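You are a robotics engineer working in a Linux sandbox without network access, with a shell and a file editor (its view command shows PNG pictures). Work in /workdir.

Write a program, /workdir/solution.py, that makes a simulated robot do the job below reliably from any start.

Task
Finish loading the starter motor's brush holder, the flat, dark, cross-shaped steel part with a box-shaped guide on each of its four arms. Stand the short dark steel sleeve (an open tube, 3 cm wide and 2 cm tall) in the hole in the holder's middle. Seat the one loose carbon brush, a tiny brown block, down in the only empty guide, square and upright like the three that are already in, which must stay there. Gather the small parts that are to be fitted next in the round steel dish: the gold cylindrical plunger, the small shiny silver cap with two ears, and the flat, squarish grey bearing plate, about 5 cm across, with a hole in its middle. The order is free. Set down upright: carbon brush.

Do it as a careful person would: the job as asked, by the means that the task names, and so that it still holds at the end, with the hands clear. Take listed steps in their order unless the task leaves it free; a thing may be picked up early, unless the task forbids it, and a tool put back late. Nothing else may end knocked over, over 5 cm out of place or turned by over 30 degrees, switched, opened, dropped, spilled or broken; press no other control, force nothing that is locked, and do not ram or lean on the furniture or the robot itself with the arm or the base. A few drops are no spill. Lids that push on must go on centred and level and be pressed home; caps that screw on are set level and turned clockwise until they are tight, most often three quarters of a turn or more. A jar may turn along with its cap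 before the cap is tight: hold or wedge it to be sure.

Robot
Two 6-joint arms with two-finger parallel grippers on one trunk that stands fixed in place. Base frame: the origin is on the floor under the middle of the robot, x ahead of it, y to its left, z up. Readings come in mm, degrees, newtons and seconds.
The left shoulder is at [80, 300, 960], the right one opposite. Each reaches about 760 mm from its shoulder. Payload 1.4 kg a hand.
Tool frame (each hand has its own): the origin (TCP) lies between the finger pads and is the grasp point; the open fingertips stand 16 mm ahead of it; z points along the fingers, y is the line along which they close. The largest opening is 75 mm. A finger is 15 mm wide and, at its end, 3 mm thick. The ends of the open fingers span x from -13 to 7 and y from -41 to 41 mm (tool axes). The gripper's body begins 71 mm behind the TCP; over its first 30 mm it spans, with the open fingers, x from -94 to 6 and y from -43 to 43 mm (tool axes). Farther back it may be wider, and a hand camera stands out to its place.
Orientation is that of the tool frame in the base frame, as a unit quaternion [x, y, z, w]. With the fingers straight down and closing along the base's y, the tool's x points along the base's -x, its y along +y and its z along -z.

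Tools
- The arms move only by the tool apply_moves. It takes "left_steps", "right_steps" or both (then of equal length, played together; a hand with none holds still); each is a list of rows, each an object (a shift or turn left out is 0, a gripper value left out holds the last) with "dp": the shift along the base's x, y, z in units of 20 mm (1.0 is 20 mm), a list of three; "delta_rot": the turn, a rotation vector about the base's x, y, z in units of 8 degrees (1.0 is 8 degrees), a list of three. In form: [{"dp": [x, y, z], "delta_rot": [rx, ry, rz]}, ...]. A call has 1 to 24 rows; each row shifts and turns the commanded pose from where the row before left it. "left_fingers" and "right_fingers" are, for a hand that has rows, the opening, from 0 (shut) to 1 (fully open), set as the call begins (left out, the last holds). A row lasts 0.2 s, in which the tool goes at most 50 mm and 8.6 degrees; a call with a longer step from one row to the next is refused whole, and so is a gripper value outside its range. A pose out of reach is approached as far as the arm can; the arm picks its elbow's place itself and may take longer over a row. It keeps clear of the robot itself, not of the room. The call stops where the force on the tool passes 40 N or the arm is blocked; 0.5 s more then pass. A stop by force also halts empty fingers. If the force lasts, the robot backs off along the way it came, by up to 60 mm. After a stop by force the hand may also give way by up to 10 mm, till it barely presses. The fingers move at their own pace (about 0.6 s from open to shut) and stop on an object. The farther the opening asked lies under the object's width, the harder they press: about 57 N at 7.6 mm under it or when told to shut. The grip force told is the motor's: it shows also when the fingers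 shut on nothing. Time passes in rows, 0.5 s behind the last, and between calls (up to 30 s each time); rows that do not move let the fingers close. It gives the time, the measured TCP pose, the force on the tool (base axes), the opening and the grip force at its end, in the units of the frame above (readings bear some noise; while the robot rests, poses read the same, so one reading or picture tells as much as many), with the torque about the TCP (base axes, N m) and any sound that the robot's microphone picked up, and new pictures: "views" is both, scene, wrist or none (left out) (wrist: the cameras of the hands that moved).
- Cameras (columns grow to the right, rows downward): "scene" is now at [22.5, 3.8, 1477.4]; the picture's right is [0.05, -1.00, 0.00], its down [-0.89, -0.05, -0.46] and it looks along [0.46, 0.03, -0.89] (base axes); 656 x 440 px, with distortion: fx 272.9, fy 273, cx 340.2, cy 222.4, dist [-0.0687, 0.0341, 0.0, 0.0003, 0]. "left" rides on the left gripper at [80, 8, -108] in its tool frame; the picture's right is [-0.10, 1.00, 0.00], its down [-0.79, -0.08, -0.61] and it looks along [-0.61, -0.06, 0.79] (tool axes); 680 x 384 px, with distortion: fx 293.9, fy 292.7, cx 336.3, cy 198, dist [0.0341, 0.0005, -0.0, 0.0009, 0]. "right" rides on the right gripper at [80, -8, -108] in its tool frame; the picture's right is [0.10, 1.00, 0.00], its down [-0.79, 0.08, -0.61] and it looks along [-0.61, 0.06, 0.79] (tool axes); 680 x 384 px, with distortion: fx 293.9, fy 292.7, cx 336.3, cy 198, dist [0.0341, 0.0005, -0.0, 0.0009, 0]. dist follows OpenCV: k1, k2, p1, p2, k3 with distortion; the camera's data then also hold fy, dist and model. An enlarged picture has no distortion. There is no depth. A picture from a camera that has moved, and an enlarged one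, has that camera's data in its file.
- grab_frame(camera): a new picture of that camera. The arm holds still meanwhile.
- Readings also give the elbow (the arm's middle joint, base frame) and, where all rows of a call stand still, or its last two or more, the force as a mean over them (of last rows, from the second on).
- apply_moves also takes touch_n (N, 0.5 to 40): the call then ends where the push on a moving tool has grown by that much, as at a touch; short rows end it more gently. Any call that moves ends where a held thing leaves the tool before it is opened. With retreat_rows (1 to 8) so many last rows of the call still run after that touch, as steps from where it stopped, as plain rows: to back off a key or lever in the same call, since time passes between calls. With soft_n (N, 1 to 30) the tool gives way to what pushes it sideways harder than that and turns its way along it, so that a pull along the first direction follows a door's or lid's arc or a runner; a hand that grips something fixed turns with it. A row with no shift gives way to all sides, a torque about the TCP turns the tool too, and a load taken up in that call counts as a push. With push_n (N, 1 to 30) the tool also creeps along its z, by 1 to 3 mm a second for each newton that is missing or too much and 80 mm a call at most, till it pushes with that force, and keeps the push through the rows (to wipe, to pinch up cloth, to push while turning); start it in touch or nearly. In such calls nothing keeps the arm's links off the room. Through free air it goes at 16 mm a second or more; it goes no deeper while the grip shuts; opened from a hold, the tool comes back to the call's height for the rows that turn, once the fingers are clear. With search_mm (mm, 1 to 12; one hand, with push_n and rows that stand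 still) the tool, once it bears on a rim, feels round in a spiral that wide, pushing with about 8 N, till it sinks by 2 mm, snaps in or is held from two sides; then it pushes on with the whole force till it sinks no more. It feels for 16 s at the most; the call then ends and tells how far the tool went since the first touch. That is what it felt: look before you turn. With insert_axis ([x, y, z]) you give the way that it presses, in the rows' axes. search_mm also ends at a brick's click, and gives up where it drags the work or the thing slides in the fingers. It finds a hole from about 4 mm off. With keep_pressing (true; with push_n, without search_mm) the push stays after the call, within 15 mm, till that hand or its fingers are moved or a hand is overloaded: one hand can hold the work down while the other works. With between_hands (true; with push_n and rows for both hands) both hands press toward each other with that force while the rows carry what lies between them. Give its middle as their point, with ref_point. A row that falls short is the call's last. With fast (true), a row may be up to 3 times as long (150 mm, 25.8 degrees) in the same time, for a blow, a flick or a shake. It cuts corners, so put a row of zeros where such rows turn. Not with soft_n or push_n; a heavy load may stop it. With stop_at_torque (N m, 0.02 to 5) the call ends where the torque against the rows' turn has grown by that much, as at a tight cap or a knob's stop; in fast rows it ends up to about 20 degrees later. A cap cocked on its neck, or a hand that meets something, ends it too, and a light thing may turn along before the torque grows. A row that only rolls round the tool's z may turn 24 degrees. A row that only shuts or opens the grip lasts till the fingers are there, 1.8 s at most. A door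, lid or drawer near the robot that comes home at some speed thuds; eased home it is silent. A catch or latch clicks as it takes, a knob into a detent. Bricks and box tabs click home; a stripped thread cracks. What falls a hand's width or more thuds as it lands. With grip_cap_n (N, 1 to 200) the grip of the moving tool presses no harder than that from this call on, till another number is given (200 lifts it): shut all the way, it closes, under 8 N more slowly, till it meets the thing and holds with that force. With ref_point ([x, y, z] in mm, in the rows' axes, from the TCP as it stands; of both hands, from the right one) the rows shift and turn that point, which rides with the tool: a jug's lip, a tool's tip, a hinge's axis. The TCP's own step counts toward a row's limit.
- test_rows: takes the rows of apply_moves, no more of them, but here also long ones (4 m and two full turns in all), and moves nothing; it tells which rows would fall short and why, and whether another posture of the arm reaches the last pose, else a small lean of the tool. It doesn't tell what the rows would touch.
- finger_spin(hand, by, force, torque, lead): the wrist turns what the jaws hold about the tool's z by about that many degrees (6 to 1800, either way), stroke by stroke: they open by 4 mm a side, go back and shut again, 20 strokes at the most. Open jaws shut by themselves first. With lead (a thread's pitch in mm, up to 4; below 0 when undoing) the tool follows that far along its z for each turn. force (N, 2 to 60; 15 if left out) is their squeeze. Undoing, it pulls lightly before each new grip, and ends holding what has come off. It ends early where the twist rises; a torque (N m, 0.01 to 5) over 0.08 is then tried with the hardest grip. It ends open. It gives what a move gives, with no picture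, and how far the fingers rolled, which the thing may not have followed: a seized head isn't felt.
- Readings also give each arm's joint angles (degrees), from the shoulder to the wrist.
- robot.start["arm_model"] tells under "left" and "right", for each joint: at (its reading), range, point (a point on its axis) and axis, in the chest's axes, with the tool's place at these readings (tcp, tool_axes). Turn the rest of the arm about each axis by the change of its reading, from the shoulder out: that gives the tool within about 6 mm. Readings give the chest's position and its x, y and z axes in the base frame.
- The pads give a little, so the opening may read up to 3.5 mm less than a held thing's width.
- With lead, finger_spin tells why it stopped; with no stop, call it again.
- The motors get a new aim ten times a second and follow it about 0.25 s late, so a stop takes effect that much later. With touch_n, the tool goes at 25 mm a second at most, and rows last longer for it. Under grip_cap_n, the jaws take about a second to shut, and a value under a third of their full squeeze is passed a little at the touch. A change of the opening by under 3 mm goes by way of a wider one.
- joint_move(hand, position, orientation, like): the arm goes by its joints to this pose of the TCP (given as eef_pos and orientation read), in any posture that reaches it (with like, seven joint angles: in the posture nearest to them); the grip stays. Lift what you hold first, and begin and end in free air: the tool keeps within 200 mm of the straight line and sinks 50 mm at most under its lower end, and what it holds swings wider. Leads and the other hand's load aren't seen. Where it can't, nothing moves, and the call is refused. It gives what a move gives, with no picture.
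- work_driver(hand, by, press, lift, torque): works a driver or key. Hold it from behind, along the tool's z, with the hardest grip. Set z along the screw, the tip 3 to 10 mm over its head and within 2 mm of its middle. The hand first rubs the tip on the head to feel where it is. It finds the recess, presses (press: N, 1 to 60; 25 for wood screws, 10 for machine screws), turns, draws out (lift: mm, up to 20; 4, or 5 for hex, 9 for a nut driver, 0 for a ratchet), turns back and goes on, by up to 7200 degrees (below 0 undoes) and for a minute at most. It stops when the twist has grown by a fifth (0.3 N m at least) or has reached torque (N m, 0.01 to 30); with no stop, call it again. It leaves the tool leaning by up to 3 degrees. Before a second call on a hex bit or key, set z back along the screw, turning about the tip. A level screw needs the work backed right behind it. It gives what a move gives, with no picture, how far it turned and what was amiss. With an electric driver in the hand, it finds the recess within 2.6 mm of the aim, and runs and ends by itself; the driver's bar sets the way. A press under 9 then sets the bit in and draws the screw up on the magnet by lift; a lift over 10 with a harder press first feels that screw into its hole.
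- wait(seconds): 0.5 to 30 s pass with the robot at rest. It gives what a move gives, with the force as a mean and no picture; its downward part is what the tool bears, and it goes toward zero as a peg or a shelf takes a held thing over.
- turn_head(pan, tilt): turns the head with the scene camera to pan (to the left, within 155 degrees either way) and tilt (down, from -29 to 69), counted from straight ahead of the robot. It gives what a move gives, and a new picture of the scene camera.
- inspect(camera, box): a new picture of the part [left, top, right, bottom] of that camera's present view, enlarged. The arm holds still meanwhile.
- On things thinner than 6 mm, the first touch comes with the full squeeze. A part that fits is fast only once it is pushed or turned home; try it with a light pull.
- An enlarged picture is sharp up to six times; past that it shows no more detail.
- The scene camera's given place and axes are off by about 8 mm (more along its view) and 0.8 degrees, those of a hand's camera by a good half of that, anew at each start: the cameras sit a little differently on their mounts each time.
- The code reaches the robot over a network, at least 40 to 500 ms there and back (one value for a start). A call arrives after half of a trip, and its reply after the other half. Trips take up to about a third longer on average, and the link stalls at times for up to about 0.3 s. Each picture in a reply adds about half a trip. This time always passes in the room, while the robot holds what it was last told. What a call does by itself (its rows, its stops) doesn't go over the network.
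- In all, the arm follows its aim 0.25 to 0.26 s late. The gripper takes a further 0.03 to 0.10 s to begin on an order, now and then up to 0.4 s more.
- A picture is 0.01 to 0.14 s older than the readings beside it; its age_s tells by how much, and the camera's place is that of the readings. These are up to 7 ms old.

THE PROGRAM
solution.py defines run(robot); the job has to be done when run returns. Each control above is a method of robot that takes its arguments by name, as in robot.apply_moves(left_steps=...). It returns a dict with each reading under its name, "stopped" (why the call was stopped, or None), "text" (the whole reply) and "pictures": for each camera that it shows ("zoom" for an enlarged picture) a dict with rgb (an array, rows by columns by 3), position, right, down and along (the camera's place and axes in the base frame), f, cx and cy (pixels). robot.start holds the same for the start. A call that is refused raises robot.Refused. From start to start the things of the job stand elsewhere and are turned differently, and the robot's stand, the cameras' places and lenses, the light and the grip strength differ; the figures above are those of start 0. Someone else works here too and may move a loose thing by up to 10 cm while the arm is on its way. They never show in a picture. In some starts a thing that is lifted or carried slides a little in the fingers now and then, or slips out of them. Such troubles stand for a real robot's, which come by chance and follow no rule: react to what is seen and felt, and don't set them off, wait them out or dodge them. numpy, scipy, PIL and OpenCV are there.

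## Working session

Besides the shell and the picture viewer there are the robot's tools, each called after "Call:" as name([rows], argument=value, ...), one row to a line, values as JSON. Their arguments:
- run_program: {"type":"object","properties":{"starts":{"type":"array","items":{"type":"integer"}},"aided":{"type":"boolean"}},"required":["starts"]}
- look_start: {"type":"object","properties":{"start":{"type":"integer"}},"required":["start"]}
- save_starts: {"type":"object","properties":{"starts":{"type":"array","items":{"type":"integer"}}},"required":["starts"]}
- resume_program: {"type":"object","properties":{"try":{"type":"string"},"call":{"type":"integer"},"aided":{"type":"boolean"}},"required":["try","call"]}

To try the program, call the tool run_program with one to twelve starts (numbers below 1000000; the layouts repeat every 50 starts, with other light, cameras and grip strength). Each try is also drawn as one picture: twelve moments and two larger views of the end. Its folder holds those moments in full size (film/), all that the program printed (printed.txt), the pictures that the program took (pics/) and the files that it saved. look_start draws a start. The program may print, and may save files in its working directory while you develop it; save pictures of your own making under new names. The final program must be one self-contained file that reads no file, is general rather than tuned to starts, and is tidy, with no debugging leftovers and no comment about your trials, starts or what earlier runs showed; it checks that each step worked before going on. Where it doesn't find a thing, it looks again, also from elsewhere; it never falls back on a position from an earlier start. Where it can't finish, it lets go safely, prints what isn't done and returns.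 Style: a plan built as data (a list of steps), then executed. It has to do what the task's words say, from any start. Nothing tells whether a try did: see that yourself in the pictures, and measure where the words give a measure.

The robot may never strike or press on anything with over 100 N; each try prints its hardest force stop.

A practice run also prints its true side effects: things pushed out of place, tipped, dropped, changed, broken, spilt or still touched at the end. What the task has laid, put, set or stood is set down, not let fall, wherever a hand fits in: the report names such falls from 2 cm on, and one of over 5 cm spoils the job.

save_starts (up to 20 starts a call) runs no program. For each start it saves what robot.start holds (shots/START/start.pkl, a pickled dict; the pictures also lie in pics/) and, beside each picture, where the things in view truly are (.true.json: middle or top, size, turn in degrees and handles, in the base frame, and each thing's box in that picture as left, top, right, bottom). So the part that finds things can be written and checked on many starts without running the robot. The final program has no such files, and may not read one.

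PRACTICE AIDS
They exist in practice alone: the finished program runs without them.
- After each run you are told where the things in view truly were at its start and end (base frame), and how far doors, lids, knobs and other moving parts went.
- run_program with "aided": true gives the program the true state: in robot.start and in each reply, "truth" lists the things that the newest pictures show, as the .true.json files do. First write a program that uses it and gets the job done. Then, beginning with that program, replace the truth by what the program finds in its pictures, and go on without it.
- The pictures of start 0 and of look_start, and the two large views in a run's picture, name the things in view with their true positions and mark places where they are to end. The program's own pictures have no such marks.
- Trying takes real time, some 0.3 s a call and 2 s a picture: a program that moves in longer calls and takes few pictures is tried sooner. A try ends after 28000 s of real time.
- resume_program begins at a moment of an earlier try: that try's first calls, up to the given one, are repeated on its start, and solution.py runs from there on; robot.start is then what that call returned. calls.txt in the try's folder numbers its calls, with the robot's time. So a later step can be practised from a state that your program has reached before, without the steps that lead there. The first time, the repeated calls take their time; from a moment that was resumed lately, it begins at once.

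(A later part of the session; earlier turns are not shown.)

```bash
cd /workdir; ls; wc -l src/*; ls runs 2>/dev/null | tail -30
```

```text
base.py
build.py
cal.py
calf.py
dev.py
e1.py
e2.py
e3.py
e4.py
e5.py
e6.py
e7.py
e8.py
e9.py
ed.py
fake.py
kin.py
mkds.py
mont.py
nt.py
obs.pkl
pics
runs
shots
shp.py
solution.py
src
src_ctx4
start0
t1.py
t10.py
t11.py
t12.py
t13.py
t14.py
t15.py
t16.py
t17.py
t18.py
t19.py
t2.py
t20.py
t21.py
t22.py
t23.py
t24.py
t25.py
t3.py
t4.py
t5.py
t6.py
t7.py
t8.py
t9.py
v
   77 src/10_geom.py
   86 src/20_view.py
   87 src/30_shape.py
   90 src/40_fit.py
   59 src/42_search.py
  209 src/44_parts.py
   88 src/45_map.py
   95 src/50_chain.py
   87 src/52_hand.py
  190 src/60_arm.py
  233 src/70_shop.py
  126 src/75_route.py
  196 src/80_skill.py
  106 src/85_plan.py
   61 src/90_dbg.py
 1790 total
009_start9
010_start17
011_start0
012_start0
013_start1
013_start2
013_start3
013_start5
014_start10
014_start11
014_start12
014_start13
014_start14
014_start15
014_start16
014_start17
014_start4
014_start7
014_start8
014_start9
015_start11
015_start14
016_start13
016_start4
017_start11
017_start13
017_start14
017_start16
017_start17
017_start27
```

```bash
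cd /workdir; cat src/10_geom.py src/20_view.py src/30_shape.py
```

```text
import time
from contextlib import suppress
from dataclasses import dataclass, replace
from functools import cache
from itertools import combinations, product

import cv2
import numpy as np
from scipy.spatial import ConvexHull
from scipy.spatial.transform import Rotation

BENCH_Z = 800.0
UP = np.array([0.0, 0.0, 1.0])


# ---------------------------------------------------------------- geometry

def unit(v):
    v = np.asarray(v, float)
    return v / (np.linalg.norm(v, axis=-1, keepdims=True) + 1e-12)


def rot(vec_deg):
    return cv2.Rodrigues(np.radians(np.asarray(vec_deg, float)))[0]


def rotvec(R):
    return Rotation.from_matrix(R).as_rotvec(degrees=True)


def pose(p=(0, 0, 0), R=np.eye(3)):
    T = np.eye(4)
    T[:3, :3], T[:3, 3] = R, p
    return T


def inv(T):
    return pose(-T[:3, :3].T @ T[:3, 3], T[:3, :3].T)


def apply(T, points):
    return np.asarray(points, float) @ T[:3, :3].T + T[:3, 3]


def shifted(T, by):
    return pose(T[:3, 3] + by, T[:3, :3])


def nudged(T, step):
    """T shifted by step[:3] and turned about its own origin by step[3:], both in outer axes."""
    return pose(T[:3, 3] + step[:3], rot(step[3:]) @ T[:3, :3])


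def gap(A, B):
    """The step that nudges B onto A."""
    return np.r_[A[:3, 3] - B[:3, 3], rotvec(A[:3, :3] @ B[:3, :3].T)]


def on_bench(x, y, yaw=0.0):
    return pose((x, y, BENCH_Z), rot((0, 0, yaw)))


def heading(v):
    return np.degrees(np.arctan2(v[1], v[0]))


def wrap(angle, period=360.0):
    return (angle + period / 2) % period - period / 2


def angle_between(a, b):
    return np.degrees(np.arccos(np.clip(unit(a) @ unit(b), -1, 1)))


def apart(a, b):
    return float(np.hypot(a[0] - b[0], a[1] - b[1]))


# ---------------------------------------------------------------- pictures

class View:
    """An undistorted picture with its camera's pose T."""

    def __init__(self, picture):
        self.K = np.array([[picture["f"], 0, picture["cx"]],
                           [0, picture.get("fy", picture["f"]), picture["cy"]], [0, 0, 1.0]])
        self.rgb = np.ascontiguousarray(picture["rgb"])
        if picture.get("dist") is not None:
            self.rgb = cv2.undistort(self.rgb, self.K, np.asarray(picture["dist"], float))
        axes = np.array([picture["right"], picture["down"], picture["along"]]).T
        self.told = pose(picture["position"], Rotation.from_matrix(axes).as_matrix())
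        self.T = self.told
        self.size = self.rgb.shape[1::-1]
        self.log = np.log(self.rgb.astype(np.float32) + 15)
        self.bench = np.median(self.log[::6, ::6], (0, 1))
        self._slopes = {}

    @property
    def eye(self):
        return self.T[:3, 3]

    def project(self, points):
        p = apply(inv(self.T), points) @ self.K.T
        return p[..., :2] / np.maximum(p[..., 2:], 1e-6)

    def inside(self, uv, margin=3):
        return np.all((uv > margin) & (uv < np.array(self.size) - 1 - margin), axis=-1)

    def scale(self, point):
        """Pixels per mm at that point."""
        return self.K[0, 0] / max(apply(inv(self.T), point)[2], 20.0)

    def on_plane(self, uv, z):
        uv = np.asarray(uv, float)
        ray = np.concatenate([uv, np.ones_like(uv[..., :1])], -1) @ np.linalg.inv(self.K).T @ self.T[:3, :3].T
        return self.eye + ray * ((z - self.eye[2]) / np.minimum(ray[..., 2:], -1e-6))

    def plane_map(self, corner, z, mm):
        """Homography from a top view (rows along x, columns along y, mm per pixel) to this picture."""
        grid = np.array([[0, mm, corner[0]], [mm, 0, corner[1]], [0, 0, z], [0, 0, 1.0]])
        return self.K @ (inv(self.T) @ grid)[:3]

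    def top_view(self, image, corner, shape, z=BENCH_Z, mm=1.0):
        return cv2.warpPerspective(image, self.plane_map(corner, z, mm), tuple(shape[::-1]),
                                   flags=cv2.INTER_LINEAR | cv2.WARP_INVERSE_MAP)

    def slopes(self, sigma):
        """Column and row derivatives of the log colours."""
        if sigma not in self._slopes:
            soft = cv2.GaussianBlur(self.log, (0, 0), sigma)
            self._slopes[sigma] = [cv2.Scharr(soft, cv2.CV_32F, *d) / 32 for d in ((1, 0), (0, 1))]
        return self._slopes[sigma]

    def colour(self, points):
        """Mean log colour at those of the points that the picture shows."""
        uv = self.project(np.atleast_2d(points))
        uv = uv[self.inside(uv, 0)]
        return sample(self.log, uv[None])[0].mean(0) if len(uv) else np.full(3, np.nan)


def sample(image, uv):
    uv = uv.astype(np.float32)
    return cv2.remap(image, uv[..., 0], uv[..., 1], cv2.INTER_LINEAR, borderMode=cv2.BORDER_REPLICATE)



class Camera:
    def __init__(self, robot, name):
        picture = robot.start["pictures"][name]
        self.robot, self.name, self.first = robot, name, View(picture)
        self.dist = np.asarray(picture["dist"], float)

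    def frame(self):
        return View(self.robot.grab_frame(camera=self.name)["pictures"][self.name])

    def zoom(self, T, centre, span):
        """An enlarged picture of span mm round the centre, with the camera at T."""
        K, size, local = self.first.K, np.array(self.first.size), apply(inv(T), centre)
        uv = cv2.projectPoints(local[None], np.zeros(3), np.zeros(3), K, self.dist)[0].ravel()
        half = size / 2 / np.clip(size[1] * local[2] / (K[0, 0] * span), 1.1, 6)
        uv = np.clip(uv, half, size - half)
        box = np.round(np.r_[uv - half, uv + half]).astype(int).tolist()
        return View(self.robot.inspect(camera=self.name, box=box)["pictures"]["zoom"])

# ---------------------------------------------------------------- wire models

class Shape:
    """The edges of a thing, and convex solids that hide the edges behind them."""

    def __init__(self, spacing):
        self.spacing = spacing
        self.points, self.tangents, self.bright = np.zeros((3, 0, 3))
        self.solids, self.limbs = [], []

    def _add(self, points, tangents, bright=(0, 0, 0)):
        self.points = np.vstack([self.points, points])
        self.tangents = np.vstack([self.tangents, unit(np.broadcast_to(tangents, points.shape))])
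        self.bright = np.vstack([self.bright, np.broadcast_to(bright, points.shape)])

    def _stations(self, length):
        n = max(1, round(length / self.spacing))
        return ((np.arange(n) + 0.5) / n)[:, None]

    def line(self, a, b, bright=(0, 0, 0)):
        """bright points to the edge's brighter side, where that is known."""
        a, b = np.asarray(a, float), np.asarray(b, float)
        self._add(a + self._stations(np.linalg.norm(b - a)) * (b - a), b - a, bright)

    def path(self, corners, closed=False):
        for a, b in zip(corners, list(corners[1:]) + list(corners[:1]) * closed):
            self.line(a, b)

    def ring(self, r, centre, bright=0, span=(0, 360), T=np.eye(4)):
        """A circle about the z of T; bright is 1 if it is brighter outside, -1 if inside."""
        a = np.radians(span[0] + (span[1] - span[0]) * self._stations(np.radians(span[1] - span[0]) * r))
        out = np.c_[np.cos(a), np.sin(a), 0 * a] @ T[:3, :3].T
        self._add(apply(T, centre) + r * out, np.cross(T[:3, 2], out), bright * out)

    def solid(self, corners):
        self.solids.append(np.unique(ConvexHull(corners).equations.round(5), axis=0))

    def block(self, lo, hi, T=np.eye(4)):
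        self.solid(apply(T, list(product(*zip(lo, hi)))))

    def box(self, lo, hi, T=np.eye(4)):
        self.block(lo, hi, T)
        for a, b in combinations(product(*zip(lo, hi)), 2):
            if np.count_nonzero(np.subtract(a, b)) == 1:
                self.line(apply(T, a), apply(T, b))

    def drum(self, r0, z0, r1, z1, T=np.eye(4)):
        """A solid of revolution about the z of T; its outline counts as an edge."""
        a = np.radians(np.arange(0, 360, 15))
        self.solid(apply(T, np.vstack([np.c_[r * np.cos(a), r * np.sin(a), z + 0 * a] for r, z in ((r0, z0), (r1, z1))])))
        self.limbs.append((r0, z0, r1, z1, T))

    def outline(self, eye):
        """The edges with the outlines of the drums, hidden or not, from an eye in the thing's frame."""
        parts = [(self.points, self.tangents, self.bright)]
        for r0, z0, r1, z1, T in self.limbs:
            e = apply(inv(T), eye)
            reach = (r0 + (r1 - r0) * (e[2] - z0) / (z1 - z0)) / max(np.hypot(*e[:2]), 1e-6)
            for side in (-1, 1) if abs(reach) < 0.9 else ():
                a = np.arctan2(e[1], e[0]) + side * np.arccos(reach)
                lo, hi = apply(T, [(r * np.cos(a), r * np.sin(a), z) for r, z in ((r0, z0), (r1, z1))])
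                points = lo + self._stations(abs(z1 - z0)) * (hi - lo)
                parts.append((points, np.broadcast_to(unit(hi - lo), points.shape), 0 * points))
        return [np.vstack(column) for column in zip(*parts)]

    def hides(self, points, eye, margin=-0.2):
        """Which points have a solid, grown by margin, between them and the eye."""
        hidden = np.zeros(len(points), bool)
        for planes in self.solids:
            start = points @ planes[:, :3].T + planes[:, 3] - margin
            rate = (eye - points) @ planes[:, :3].T
            t = -start / np.where(np.abs(rate) < 1e-9, 1e-9, rate)
            enter = np.where(rate <= -1e-9, t, 0).max(1)
            hidden |= np.maximum(enter, 0) < np.where(rate > -1e-9, t, 1).min(1)
        return hidden

    def seen(self, T, eye, others=()):
        """Places, directions and bright sides of the visible edges, with the thing at T."""
        local = apply(inv(T), eye)
        points, tangents, bright = self.outline(local)
        keep = ~self.hides(points, local)
        points = apply(T, points)
        for shape, at in others:
            keep &= ~shape.hides(apply(inv(at), points), apply(inv(at), eye), 0.4)
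        return points[keep], tangents[keep] @ T[:3, :3].T, bright[keep] @ T[:3, :3].T
```

```bash
cd /workdir; cat src/40_fit.py src/42_search.py src/44_parts.py
```

```text
# ---------------------------------------------------------------- fitting models to pictures

EDGE_SLOPE = 0.035      # change of log brightness per pixel at which an edge counts half


def edge_offsets(view, points, tangents, bright, reach):
    """For each edge point, the picture's best edge within reach mm across it.

    Gives which points are in view, their normals, the offsets (pixels) and the edges' quality (0 to 1)."""
    uv = view.project(points)
    along = view.project(points + 0.05 * tangents) - uv
    scale = view.scale(points.mean(0))
    keep = view.inside(uv) & (np.linalg.norm(along, axis=1) > 0.012 * scale)
    if not keep.any():
        return keep, np.zeros((0, 2)), np.zeros(0), np.zeros(0)
    uv, along = uv[keep], unit(along[keep])
    normal = along @ np.array([[0, 1.0], [-1, 0]])
    sign = np.sign(np.sum((view.project(points[keep] + 0.05 * bright[keep]) - uv) * normal, 1).round(4))

    width = max(reach * scale, 1.5)
    steps = np.arange(-np.ceil(2 * width) - 1, np.ceil(2 * width) + 2) / 2
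    line = uv[:, None] + steps[:, None] * normal[:, None]
    spread = np.linspace(-1, 1, 5) * np.clip(0.5 * scale, 1, 5)
    du, dv = [np.mean([sample(g, line + s * along[:, None]) for s in spread], 0) for g in view.slopes(0.8)]
    across = du * normal[:, None, :1] + dv * normal[:, None, 1:]
    lengthwise = du * along[:, None, :1] + dv * along[:, None, 1:]
    power, stray = (across ** 2).mean(2), (lengthwise ** 2).mean(2)
    quality = power / (power + 6 * stray + EDGE_SLOPE ** 2)
    quality *= np.where(sign[:, None] * across.mean(2) < 0, 0.2, 1)
    peak = (power[:, 1:-1] >= power[:, :-2]) & (power[:, 1:-1] > power[:, 2:])
    merit = quality[:, 1:-1] * peak
    best = (merit * power[:, 1:-1] ** 0.1 * np.exp(-(steps[1:-1] / width) ** 2)).argmax(1)
    rows = np.arange(len(uv))
    a, b, c = (np.sqrt(power[rows, best + k]) for k in range(3))
    between = np.clip(0.5 * (a - c) / np.minimum(a - 2 * b + c, -1e-9), -0.5, 0.5)
    return keep, normal, steps[best + 1] + between / 2, merit[rows, best]


def pixel_rates(view, points, normal, pivot):
    """How far each point moves along its normal per mm and degree of a nudge about the pivot."""
    local = apply(inv(view.T), points)
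    n = normal * np.diag(view.K)[:2]
    push = np.c_[n, -np.sum(n * local[:, :2], 1) / local[:, 2]] / local[:, 2:] @ view.T[:3, :3].T
    return np.c_[push, np.radians(np.cross(points - pivot, push))]


@dataclass
class Fit:
    T: np.ndarray
    score: float        # share of the visible edges that the picture bears out
    shown: float        # length of the visible edges, mm

    @property
    def p(self):
        return self.T[:3, 3]

    @property
    def yaw(self):
        return heading(self.T[:3, 0])


def fit_shape(view, shape, T, slack, reaches, others=(), prior=None, axes=np.eye(3)):
    """Moves the shape from T onto the picture's edges, looking as far as each of reaches (mm) in turn.

    slack tells how far (mm, degrees) it is likely to lie from the prior, along and about the axes."""
    prior = T if prior is None else prior
    frame = np.kron(np.eye(2), axes)
    stiffness = frame @ np.diag(np.asarray(slack, float) ** -2) @ frame.T
    score = shown = 0.0
    for reach in reaches:
        points, tangents, bright = shape.seen(T, view.eye, others)
        if len(points) < 8:
            return Fit(T, 0.0, 0.0)
        keep, normal, offset, quality = edge_offsets(view, points, tangents, bright, reach)
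        if keep.sum() < 8:
            return Fit(T, 0.0, 0.0)
        scale = view.scale(T[:3, 3])
        rates = pixel_rates(view, points[keep], normal, T[:3, 3])
        width = max(0.4 * reach * scale, 0.7)
        step, pull = np.zeros(6), stiffness @ gap(prior, T)
        for _ in range(4):
            weight = quality / (1 + ((offset - rates @ step) / width) ** 2) ** 2 / (3 * width) ** 2
            step = np.linalg.solve(rates.T * weight @ rates + stiffness, rates.T * weight @ offset + pull)
        T = nudged(T, step)
        tolerance = max(0.25 * scale, 0.9)
        score = float(np.mean(quality * np.exp(-0.5 * ((offset - rates @ step) / tolerance) ** 2)))
        shown = keep.sum() * shape.spacing
    return Fit(T, score, shown)


def edge_field(view, corner, shape, z, mm):
    """The picture's sharp edges seen from above, as vectors of twice their angle, mm per pixel."""
    middle = [*(np.asarray(corner) + np.asarray(shape) * mm / 2), z]
    fine = int(np.clip(round(view.scale(middle) * mm), 1, 6))
    start, size = np.asarray(corner) - mm * (fine - 1) / (2 * fine), np.asarray(shape) * fine
    top = cv2.GaussianBlur(view.top_view(view.log, start, size, z, mm / fine), (0, 0), 0.7)
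    top -= cv2.GaussianBlur(top, (0, 0), 2.5)
    known = cv2.erode(view.top_view(np.ones(view.size[::-1], np.uint8), start, size, z, mm / fine), np.ones((13, 13)))
    dy, dx = (cv2.Scharr(top, cv2.CV_32F, *d) / 32 for d in ((1, 0), (0, 1)))
    power = (dx * dx + dy * dy).mean(2)
    field = np.dstack([(dx * dx - dy * dy).mean(2), 2 * (dx * dy).mean(2)]) * (known / (power + EDGE_SLOPE ** 2))[..., None]
    return cv2.GaussianBlur(cv2.resize(field, tuple(shape[::-1]), interpolation=cv2.INTER_AREA) * fine, (0, 0), 1.0)


def stencil(view, shape, T, z, mm, half, others):
    """What edge_field would show of the shape at T, and the area that it covers."""
    points, tangents, _ = shape.seen(T, view.eye, others)
    flat, ahead = (view.on_plane(view.project(p), z)[:, :2] for p in (points, points + 0.1 * tangents))
    middle = view.on_plane(view.project([*T[:2, 3], z]), z)[:2]
    cells = np.clip(np.round((flat - middle) / mm).astype(int) + half, 0, 2 * half)
    d = (ahead - flat) * 10
    length = np.linalg.norm(d, axis=1)[:, None] + 1e-6
    field, area = np.zeros((2 * half + 1,) * 2 + (2,), np.float32), np.zeros((2 * half + 1,) * 2, np.float32)
    np.add.at(field, tuple(cells.T), np.c_[d[:, 1] ** 2 - d[:, 0] ** 2, -2 * d[:, 0] * d[:, 1]] / length)
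    field = cv2.GaussianBlur(field, (0, 0), 1.0)
    size = np.linalg.norm(field, axis=2, keepdims=True)
    field /= np.sqrt(size + 0.3 * size.max() + 1e-6)
    if len(cells):
        cv2.fillConvexPoly(area, cv2.convexHull(cells[:, ::-1].astype(np.int32)), 1.0)
    return field / (np.linalg.norm(field) + 1e-6), cv2.dilate(area, np.ones((7, 7)))


def sweep(view, shape, rests, centre, reach, mm, others=(), count=3):
    """Tries the shape in each of its resting poses everywhere within reach of centre, on a floor at that height.

    Gives the count best matches and their poses, at places or in poses well apart."""
    middle = apply(rests[0], shape.points).mean(0)
    z, span = centre[2] + middle[2], round(reach / mm)
    slant = apart(view.eye, centre) / max(view.eye[2] - z, 40.0)
    half = int(max(np.max(np.hypot(p[:, 0], p[:, 1]) + slant * np.abs(p[:, 2] - middle[2]) * 1.2)
                   for p in (apply(rest, shape.points) for rest in rests)) / mm) + 5
    corner = np.asarray(centre[:2], float) - (span + half) * mm
    field = edge_field(view, corner, (2 * (span + half) + 1,) * 2, z, mm)
    energy = (field ** 2).sum(2)
    if energy.max() < 0.02:
        return []
    poses, matches = [shifted(rest, centre) for rest in rests], []
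    for T in poses:
        pattern, area = stencil(view, shape, T, z, mm, half, others)
        around = np.maximum(cv2.matchTemplate(energy, area, cv2.TM_CCORR), 0) + 0.01 * area.sum()
        matches.append(cv2.matchTemplate(field, pattern, cv2.TM_CCORR) / np.sqrt(around + 1e-6))
    matches, found = np.array(matches), []
    for _ in range(count):
        k, i, j = np.unravel_index(matches.argmax(), matches.shape)
        found.append((matches[k, i, j], shifted(poses[k], ((i - span) * mm, (j - span) * mm, 0))))
        alike = [np.linalg.norm(gap(rest, rests[k])[3:]) < 25 for rest in rests]
        matches[alike, max(i - 4, 0):i + 5, max(j - 4, 0):j + 5] = -1
    return found


# ---------------------------------------------------------------- the things of the job (mm, origin under the middle)

RIM_Z, GUIDE_FLOOR_Z, DISH_FLOOR_Z = 13, 3, 13
GUIDE = pose((26, 0, GUIDE_FLOOR_Z))        # where a brush sits in the guide on the holder's x axis
PIGTAIL = np.array([(3.1, 0.6, 8.6), (2.8, 0.9, 10.2), (2.1, 1.5, 11.2), (1.2, 2.1, 11.7), (0.2, 2.7, 11.9),
                    (-1.0, 3.2, 11.9), (-2.2, 3.5, 11.9)])
RED, YELLOW, BRIGHT = np.array([1, -0.5, -0.5]), np.array([0.5, 0.5, -1]), np.full(3, 1 / 3)


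def spin(degrees):
    return pose(R=rot((0, 0, degrees)))


def circle(r, z, count=12):
    return np.array([apply(spin(a), (r, 0, z)) for a in np.arange(count) * 360 / count])


def holder_shape():
    shape, floor = Shape(1.2), 3.5
    near, back, far, inner, outer = 15.7, 35.4, 37.0, 7.0, 8.57
    for T in map(spin, (0, 90, 180, 270)):
        def edge(a, b, bright=(0, 0, 0)):
            shape.line(apply(T, a), apply(T, b), apply(T, bright))

        shape.block((back, -outer, 0), (far, outer, RIM_Z), T)
        edge((far, -outer, RIM_Z), (far, outer, RIM_Z), (-1, 0, 0))
        edge((back, -inner, RIM_Z), (back, inner, RIM_Z), (1, 0, 0))
        edge((far, -outer, floor), (far, outer, floor))
        for s in (-1, 1):
            shape.block((near, s * inner, 0), (far, s * outer, RIM_Z), T)
            edge((near, s * outer, RIM_Z), (far, s * outer, RIM_Z), (0, -s, 0))
            edge((near, s * inner, RIM_Z), (back, s * inner, RIM_Z), (0, s, 0))
            edge((near, s * outer, floor), (far, s * outer, floor))
            for x in (near, far):
                edge((x, s * outer, floor), (x, s * outer, RIM_Z))
        shape.ring(2.15, (18.1, 18.1, 4.4), -1, T=T)
        shape.ring(16.7, (0, 0, floor), span=(32, 58), T=T)
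        shape.ring(33.0, (0, 0, 2.5), span=(17, 73), T=T)
    return shape


def brush_shape():
    shape = Shape(0.6)
    shape.box((-5.4, -5.5, 0.3), (5.4, 5.5, 7.5))
    return shape


def sleeve_shape():
    shape = Shape(1.2)
    shape.drum(15.35, 0.6, 15.35, 17.5)
    for z in (0.6, 17.5):
        shape.ring(15.35, (0, 0, z))
        shape.ring(12.35, (0, 0, z), 1)
    return shape


def cap_shape():
    shape, flange, corner = Shape(1.0), 1.5, 61.0
    shape.drum(10.9, flange, 10.9, 11.6)
    shape.drum(10.9, 11.6, 9.4, 13.1)
    shape.ring(10.9, (0, 0, flange))
    shape.ring(10.9, (0, 0, 11.6), -1)
    shape.ring(9.4, (0, 0, 13.1))
    for T in map(spin, (0, 180)):
        shape.ring(1.8, (17.5, 0, flange), 1, T=T)
        shape.ring(4.45, (17.5, 0, flange), span=(-corner, corner), T=T)
        shape.ring(12.95, (0, 0, flange), span=(corner, 180 - corner), T=T)
        for out in (rot((0, 0, corner))[:, 0], rot((0, 0, -corner))[:, 0]):
            shape.line(apply(T, 12.95 * out + flange * UP), apply(T, 4.45 * out + (17.5, 0, flange)))
    return shape


def plate_shape():
    shape, top = Shape(1.3), 2.9
    outline = [(-24.4, -16), (-22.7, -19.8), (-18.6, -21.5), (18.6, -21.5), (22.7, -19.8), (24.4, -16), (24.4, 11.2),
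               (21.8, 16), (14.7, 20.6), (11.7, 21.5), (-18.6, 21.5), (-22.7, 19.8), (-24.4, 16)]
    shape.solid([(x, y, z) for x, y in outline for z in (0.05, top - 0.05)])
    for z in (0, top):
        shape.path([(x, y, z) for x, y in outline], closed=True)
        for x, y in ((-19.3, 13.5), (-17.6, -14.5), (15.5, -15.5)):
            shape.ring(1.6, (x, y, z), 1)
    for r, z, bright in ((15.9, top, 0), (13.5, 5.5, 0), (9.0, 5.5, 0), (6.2, 4.1, 1), (6.2, 0, 1)):
        shape.ring(r, (1.5, 2.5, z), bright)
    shape.box((-24.5, -4.2, top), (-22.6, 15.0, 9.0))
    return shape


def plunger_shape():
    shape, axis = Shape(1.3), pose((0, 0, 9.6), rot((0, 90, 0)))
    for r, a, b in ((9.4, -0.9, 35.6), (9.9, -6.7, -0.9), (4.8, -15.8, -6.7), (7.7, -20.5, -15.8)):
        shape.drum(r, a, r, b, axis)
        shape.ring(r, (0, 0, a), T=axis)
        shape.ring(r, (0, 0, b), T=axis)
    shape.box((-35.8, -4.1, 8.7), (-20.5, 4.1, 10.5))
    return shape


def dish_shape():
    shape = Shape(4.0)
    shape.ring(74.0, (0, 0, 41.5))
    shape.ring(63.0, (0, 0, 13.0))
    for T in map(spin, range(0, 360, 20)):
        shape.solid(apply(T, [(r + d, s * r * 0.176, z) for r, z in ((63.5, 5), (70, 37)) for d in (0, 1) for s in (-1, 1)]))
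    return shape


@dataclass(eq=False)
class Lie:
    """A way of resting on a floor. Its own frame is level, on the floor under the thing's middle."""
    headings: range         # those that look different
    pinches: list = ()      # the point between the fingertips, the heading along which they close, and the width there
    tilt: tuple = (0, 0, 0)     # the thing's turn from upright
    rise: float = None          # of its middle over the floor, if it isn't upright


@dataclass(eq=False)
class Kind:
    """How a thing looks, lies and is held. The first of its lies is upright."""
    name: str
    shape: Shape
    height: float
    grain: float            # mm per cell of the search for it
    lies: list
    mark: tuple = None      # points on it, a colour, and by how much they stand out from the bench in that colour
    lean: float = 0.0       # of the fingers, at which they hold it and the camera sees it best

    def __post_init__(self):
        flat = self.shape.points[:, :2]
        outline = np.vstack([flat[ConvexHull(flat).vertices], [0, 0]])
        self.radius = np.linalg.norm(outline, axis=1).max()
        self.bulk = np.array([(x, y, z) for x, y in outline for z in (0, self.height)])

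    def middle(self, T):
        return apply(T, self.height / 2 * UP)

    def covers(self, T, point):
        """Whether the point lies over the thing, or within a few mm of it."""
        return np.hypot(*(apply(inv(T), point)[:2] / (self.bulk[:, :2].max(0) + 2))) < 1

    def resting(self, lie):
        """The thing's pose in the frame of the lie."""
        return pose((lie.rise or self.height / 2) * UP, rot(lie.tilt)) @ pose(-self.height / 2 * UP)

    def rests(self, facing=0.0):
        return [spin(facing + a) @ self.resting(lie) for lie in self.lies for a in lie.headings]

    def lie(self, T):
        """The lie that is nearest to the pose."""
        return min(self.lies, key=lambda lie: angle_between(rot(lie.tilt)[2], T[2, :3]))

    def footing(self, T):
        """The level frame of that lie."""
        T = T @ inv(self.resting(self.lie(T)))
        return pose(T[:3, 3], rot((0, 0, heading(T[:3, 0]))))

    def settled(self, T, floor):
        """The pose in which it comes to rest from T on a floor of that height."""
        footing = self.footing(T)
        return shifted(footing, (floor - footing[2, 3]) * UP) @ self.resting(self.lie(T))

    def tint(self, view, T):
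        """How far (0 to 1) the picture shows the thing's telltale colour; the dish mirrors too much for it to tell."""
        if self.mark is None or self.footing(T)[2, 3] > BENCH_Z + 8:
            return 1.0
        points, colour, contrast = self.mark
        return float(np.clip(np.nan_to_num((view.colour(apply(T, points)) - view.bench) @ colour / contrast), 0, 1))


def pinches(point, closings, width):
    return [(point, closing, width) for closing in closings]


ALL_ROUND, LENGTHWISE, CROSSWISE = range(0, 360, 15), (0, 180), (90, 270)
PLATE_PINCHES = pinches((0, 0, 0), CROSSWISE, 43) + pinches((0, 2, 0), LENGTHWISE, 48.9)

HOLDER = Kind("brush holder", holder_shape(), RIM_Z, 1.3, [Lie(range(-42, 48, 6))])
DISH = Kind("dish", dish_shape(), 42, 2.5, [Lie(range(1))])
PLUNGER = Kind("plunger", plunger_shape(), 19.5, 1.3, [Lie(range(0, 360, 6), pinches((11, 0, 4), CROSSWISE, 18.8))],
               ([(x, 0, 12) for x in range(5, 32, 4)], YELLOW, 0.4))
PLATE = Kind("bearing plate", plate_shape(), 9, 1.1,
             [Lie(range(0, 360, 8), PLATE_PINCHES), Lie(range(0, 360, 8), PLATE_PINCHES, (0, 174, 0), 2.1)])
CAP = Kind("cap", cap_shape(), 13, 0.9, [Lie(range(-90, 90, 15), pinches((0, 0, 3.5), ALL_ROUND, 21.8))],
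           (circle(5, 13), BRIGHT, 0.6))
SLEEVE = Kind("sleeve", sleeve_shape(), 18, 0.9, [Lie(range(1), pinches((0, 0, 13.2), ALL_ROUND, 30.6))],
              (circle(5, 17), -BRIGHT, 0.3), -25)
BRUSH = Kind("carbon brush", brush_shape(), 13, 0.6, [Lie(ALL_ROUND, pinches((0, 0, 4.5), LENGTHWISE + CROSSWISE, 11.5))],
             (PIGTAIL, RED, 0.45), -30)
BASES = (HOLDER, DISH)
KINDS = BASES + (PLUNGER, PLATE, CAP, SLEEVE, BRUSH)


def recognise(kind, windows, reach, facing=0.0, slack=(0.3, 0.3), others=(), count=4, allowed=lambda T: True):
    """The best fit of the kind within reach of the centre of any window (view, point on a floor), and that view.

    slack is the doubt about its height (mm) and tilt (degrees). The score counts the telltale colour in."""
    hits, rests = [], kind.rests(facing)
    for view, centre in windows:
        mm = max(kind.grain, 0.9 / view.scale(centre))
        found = sweep(view, kind.shape, rests, centre, reach, mm, others, count * len(kind.lies))
        hits += [(match * (0.5 + kind.tint(view, T)), T, view, mm) for match, T in found if allowed(T)]
    best = Fit(np.eye(4), 0.0, 0.0), None
    for _, T, view, mm in sorted(hits, key=lambda hit: -hit[0])[:3 * count * len(kind.lies)]:
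        fit = fit_shape(view, kind.shape, T, (5, 5, *slack, slack[1], 8), mm * np.array([1.6, 1.2, 1, 0.7, 0.5]), others)
        fit.score *= 0.4 + 0.6 * kind.tint(view, fit.T)
        if fit.score > best[0].score:
            best = fit, view
    return best
```

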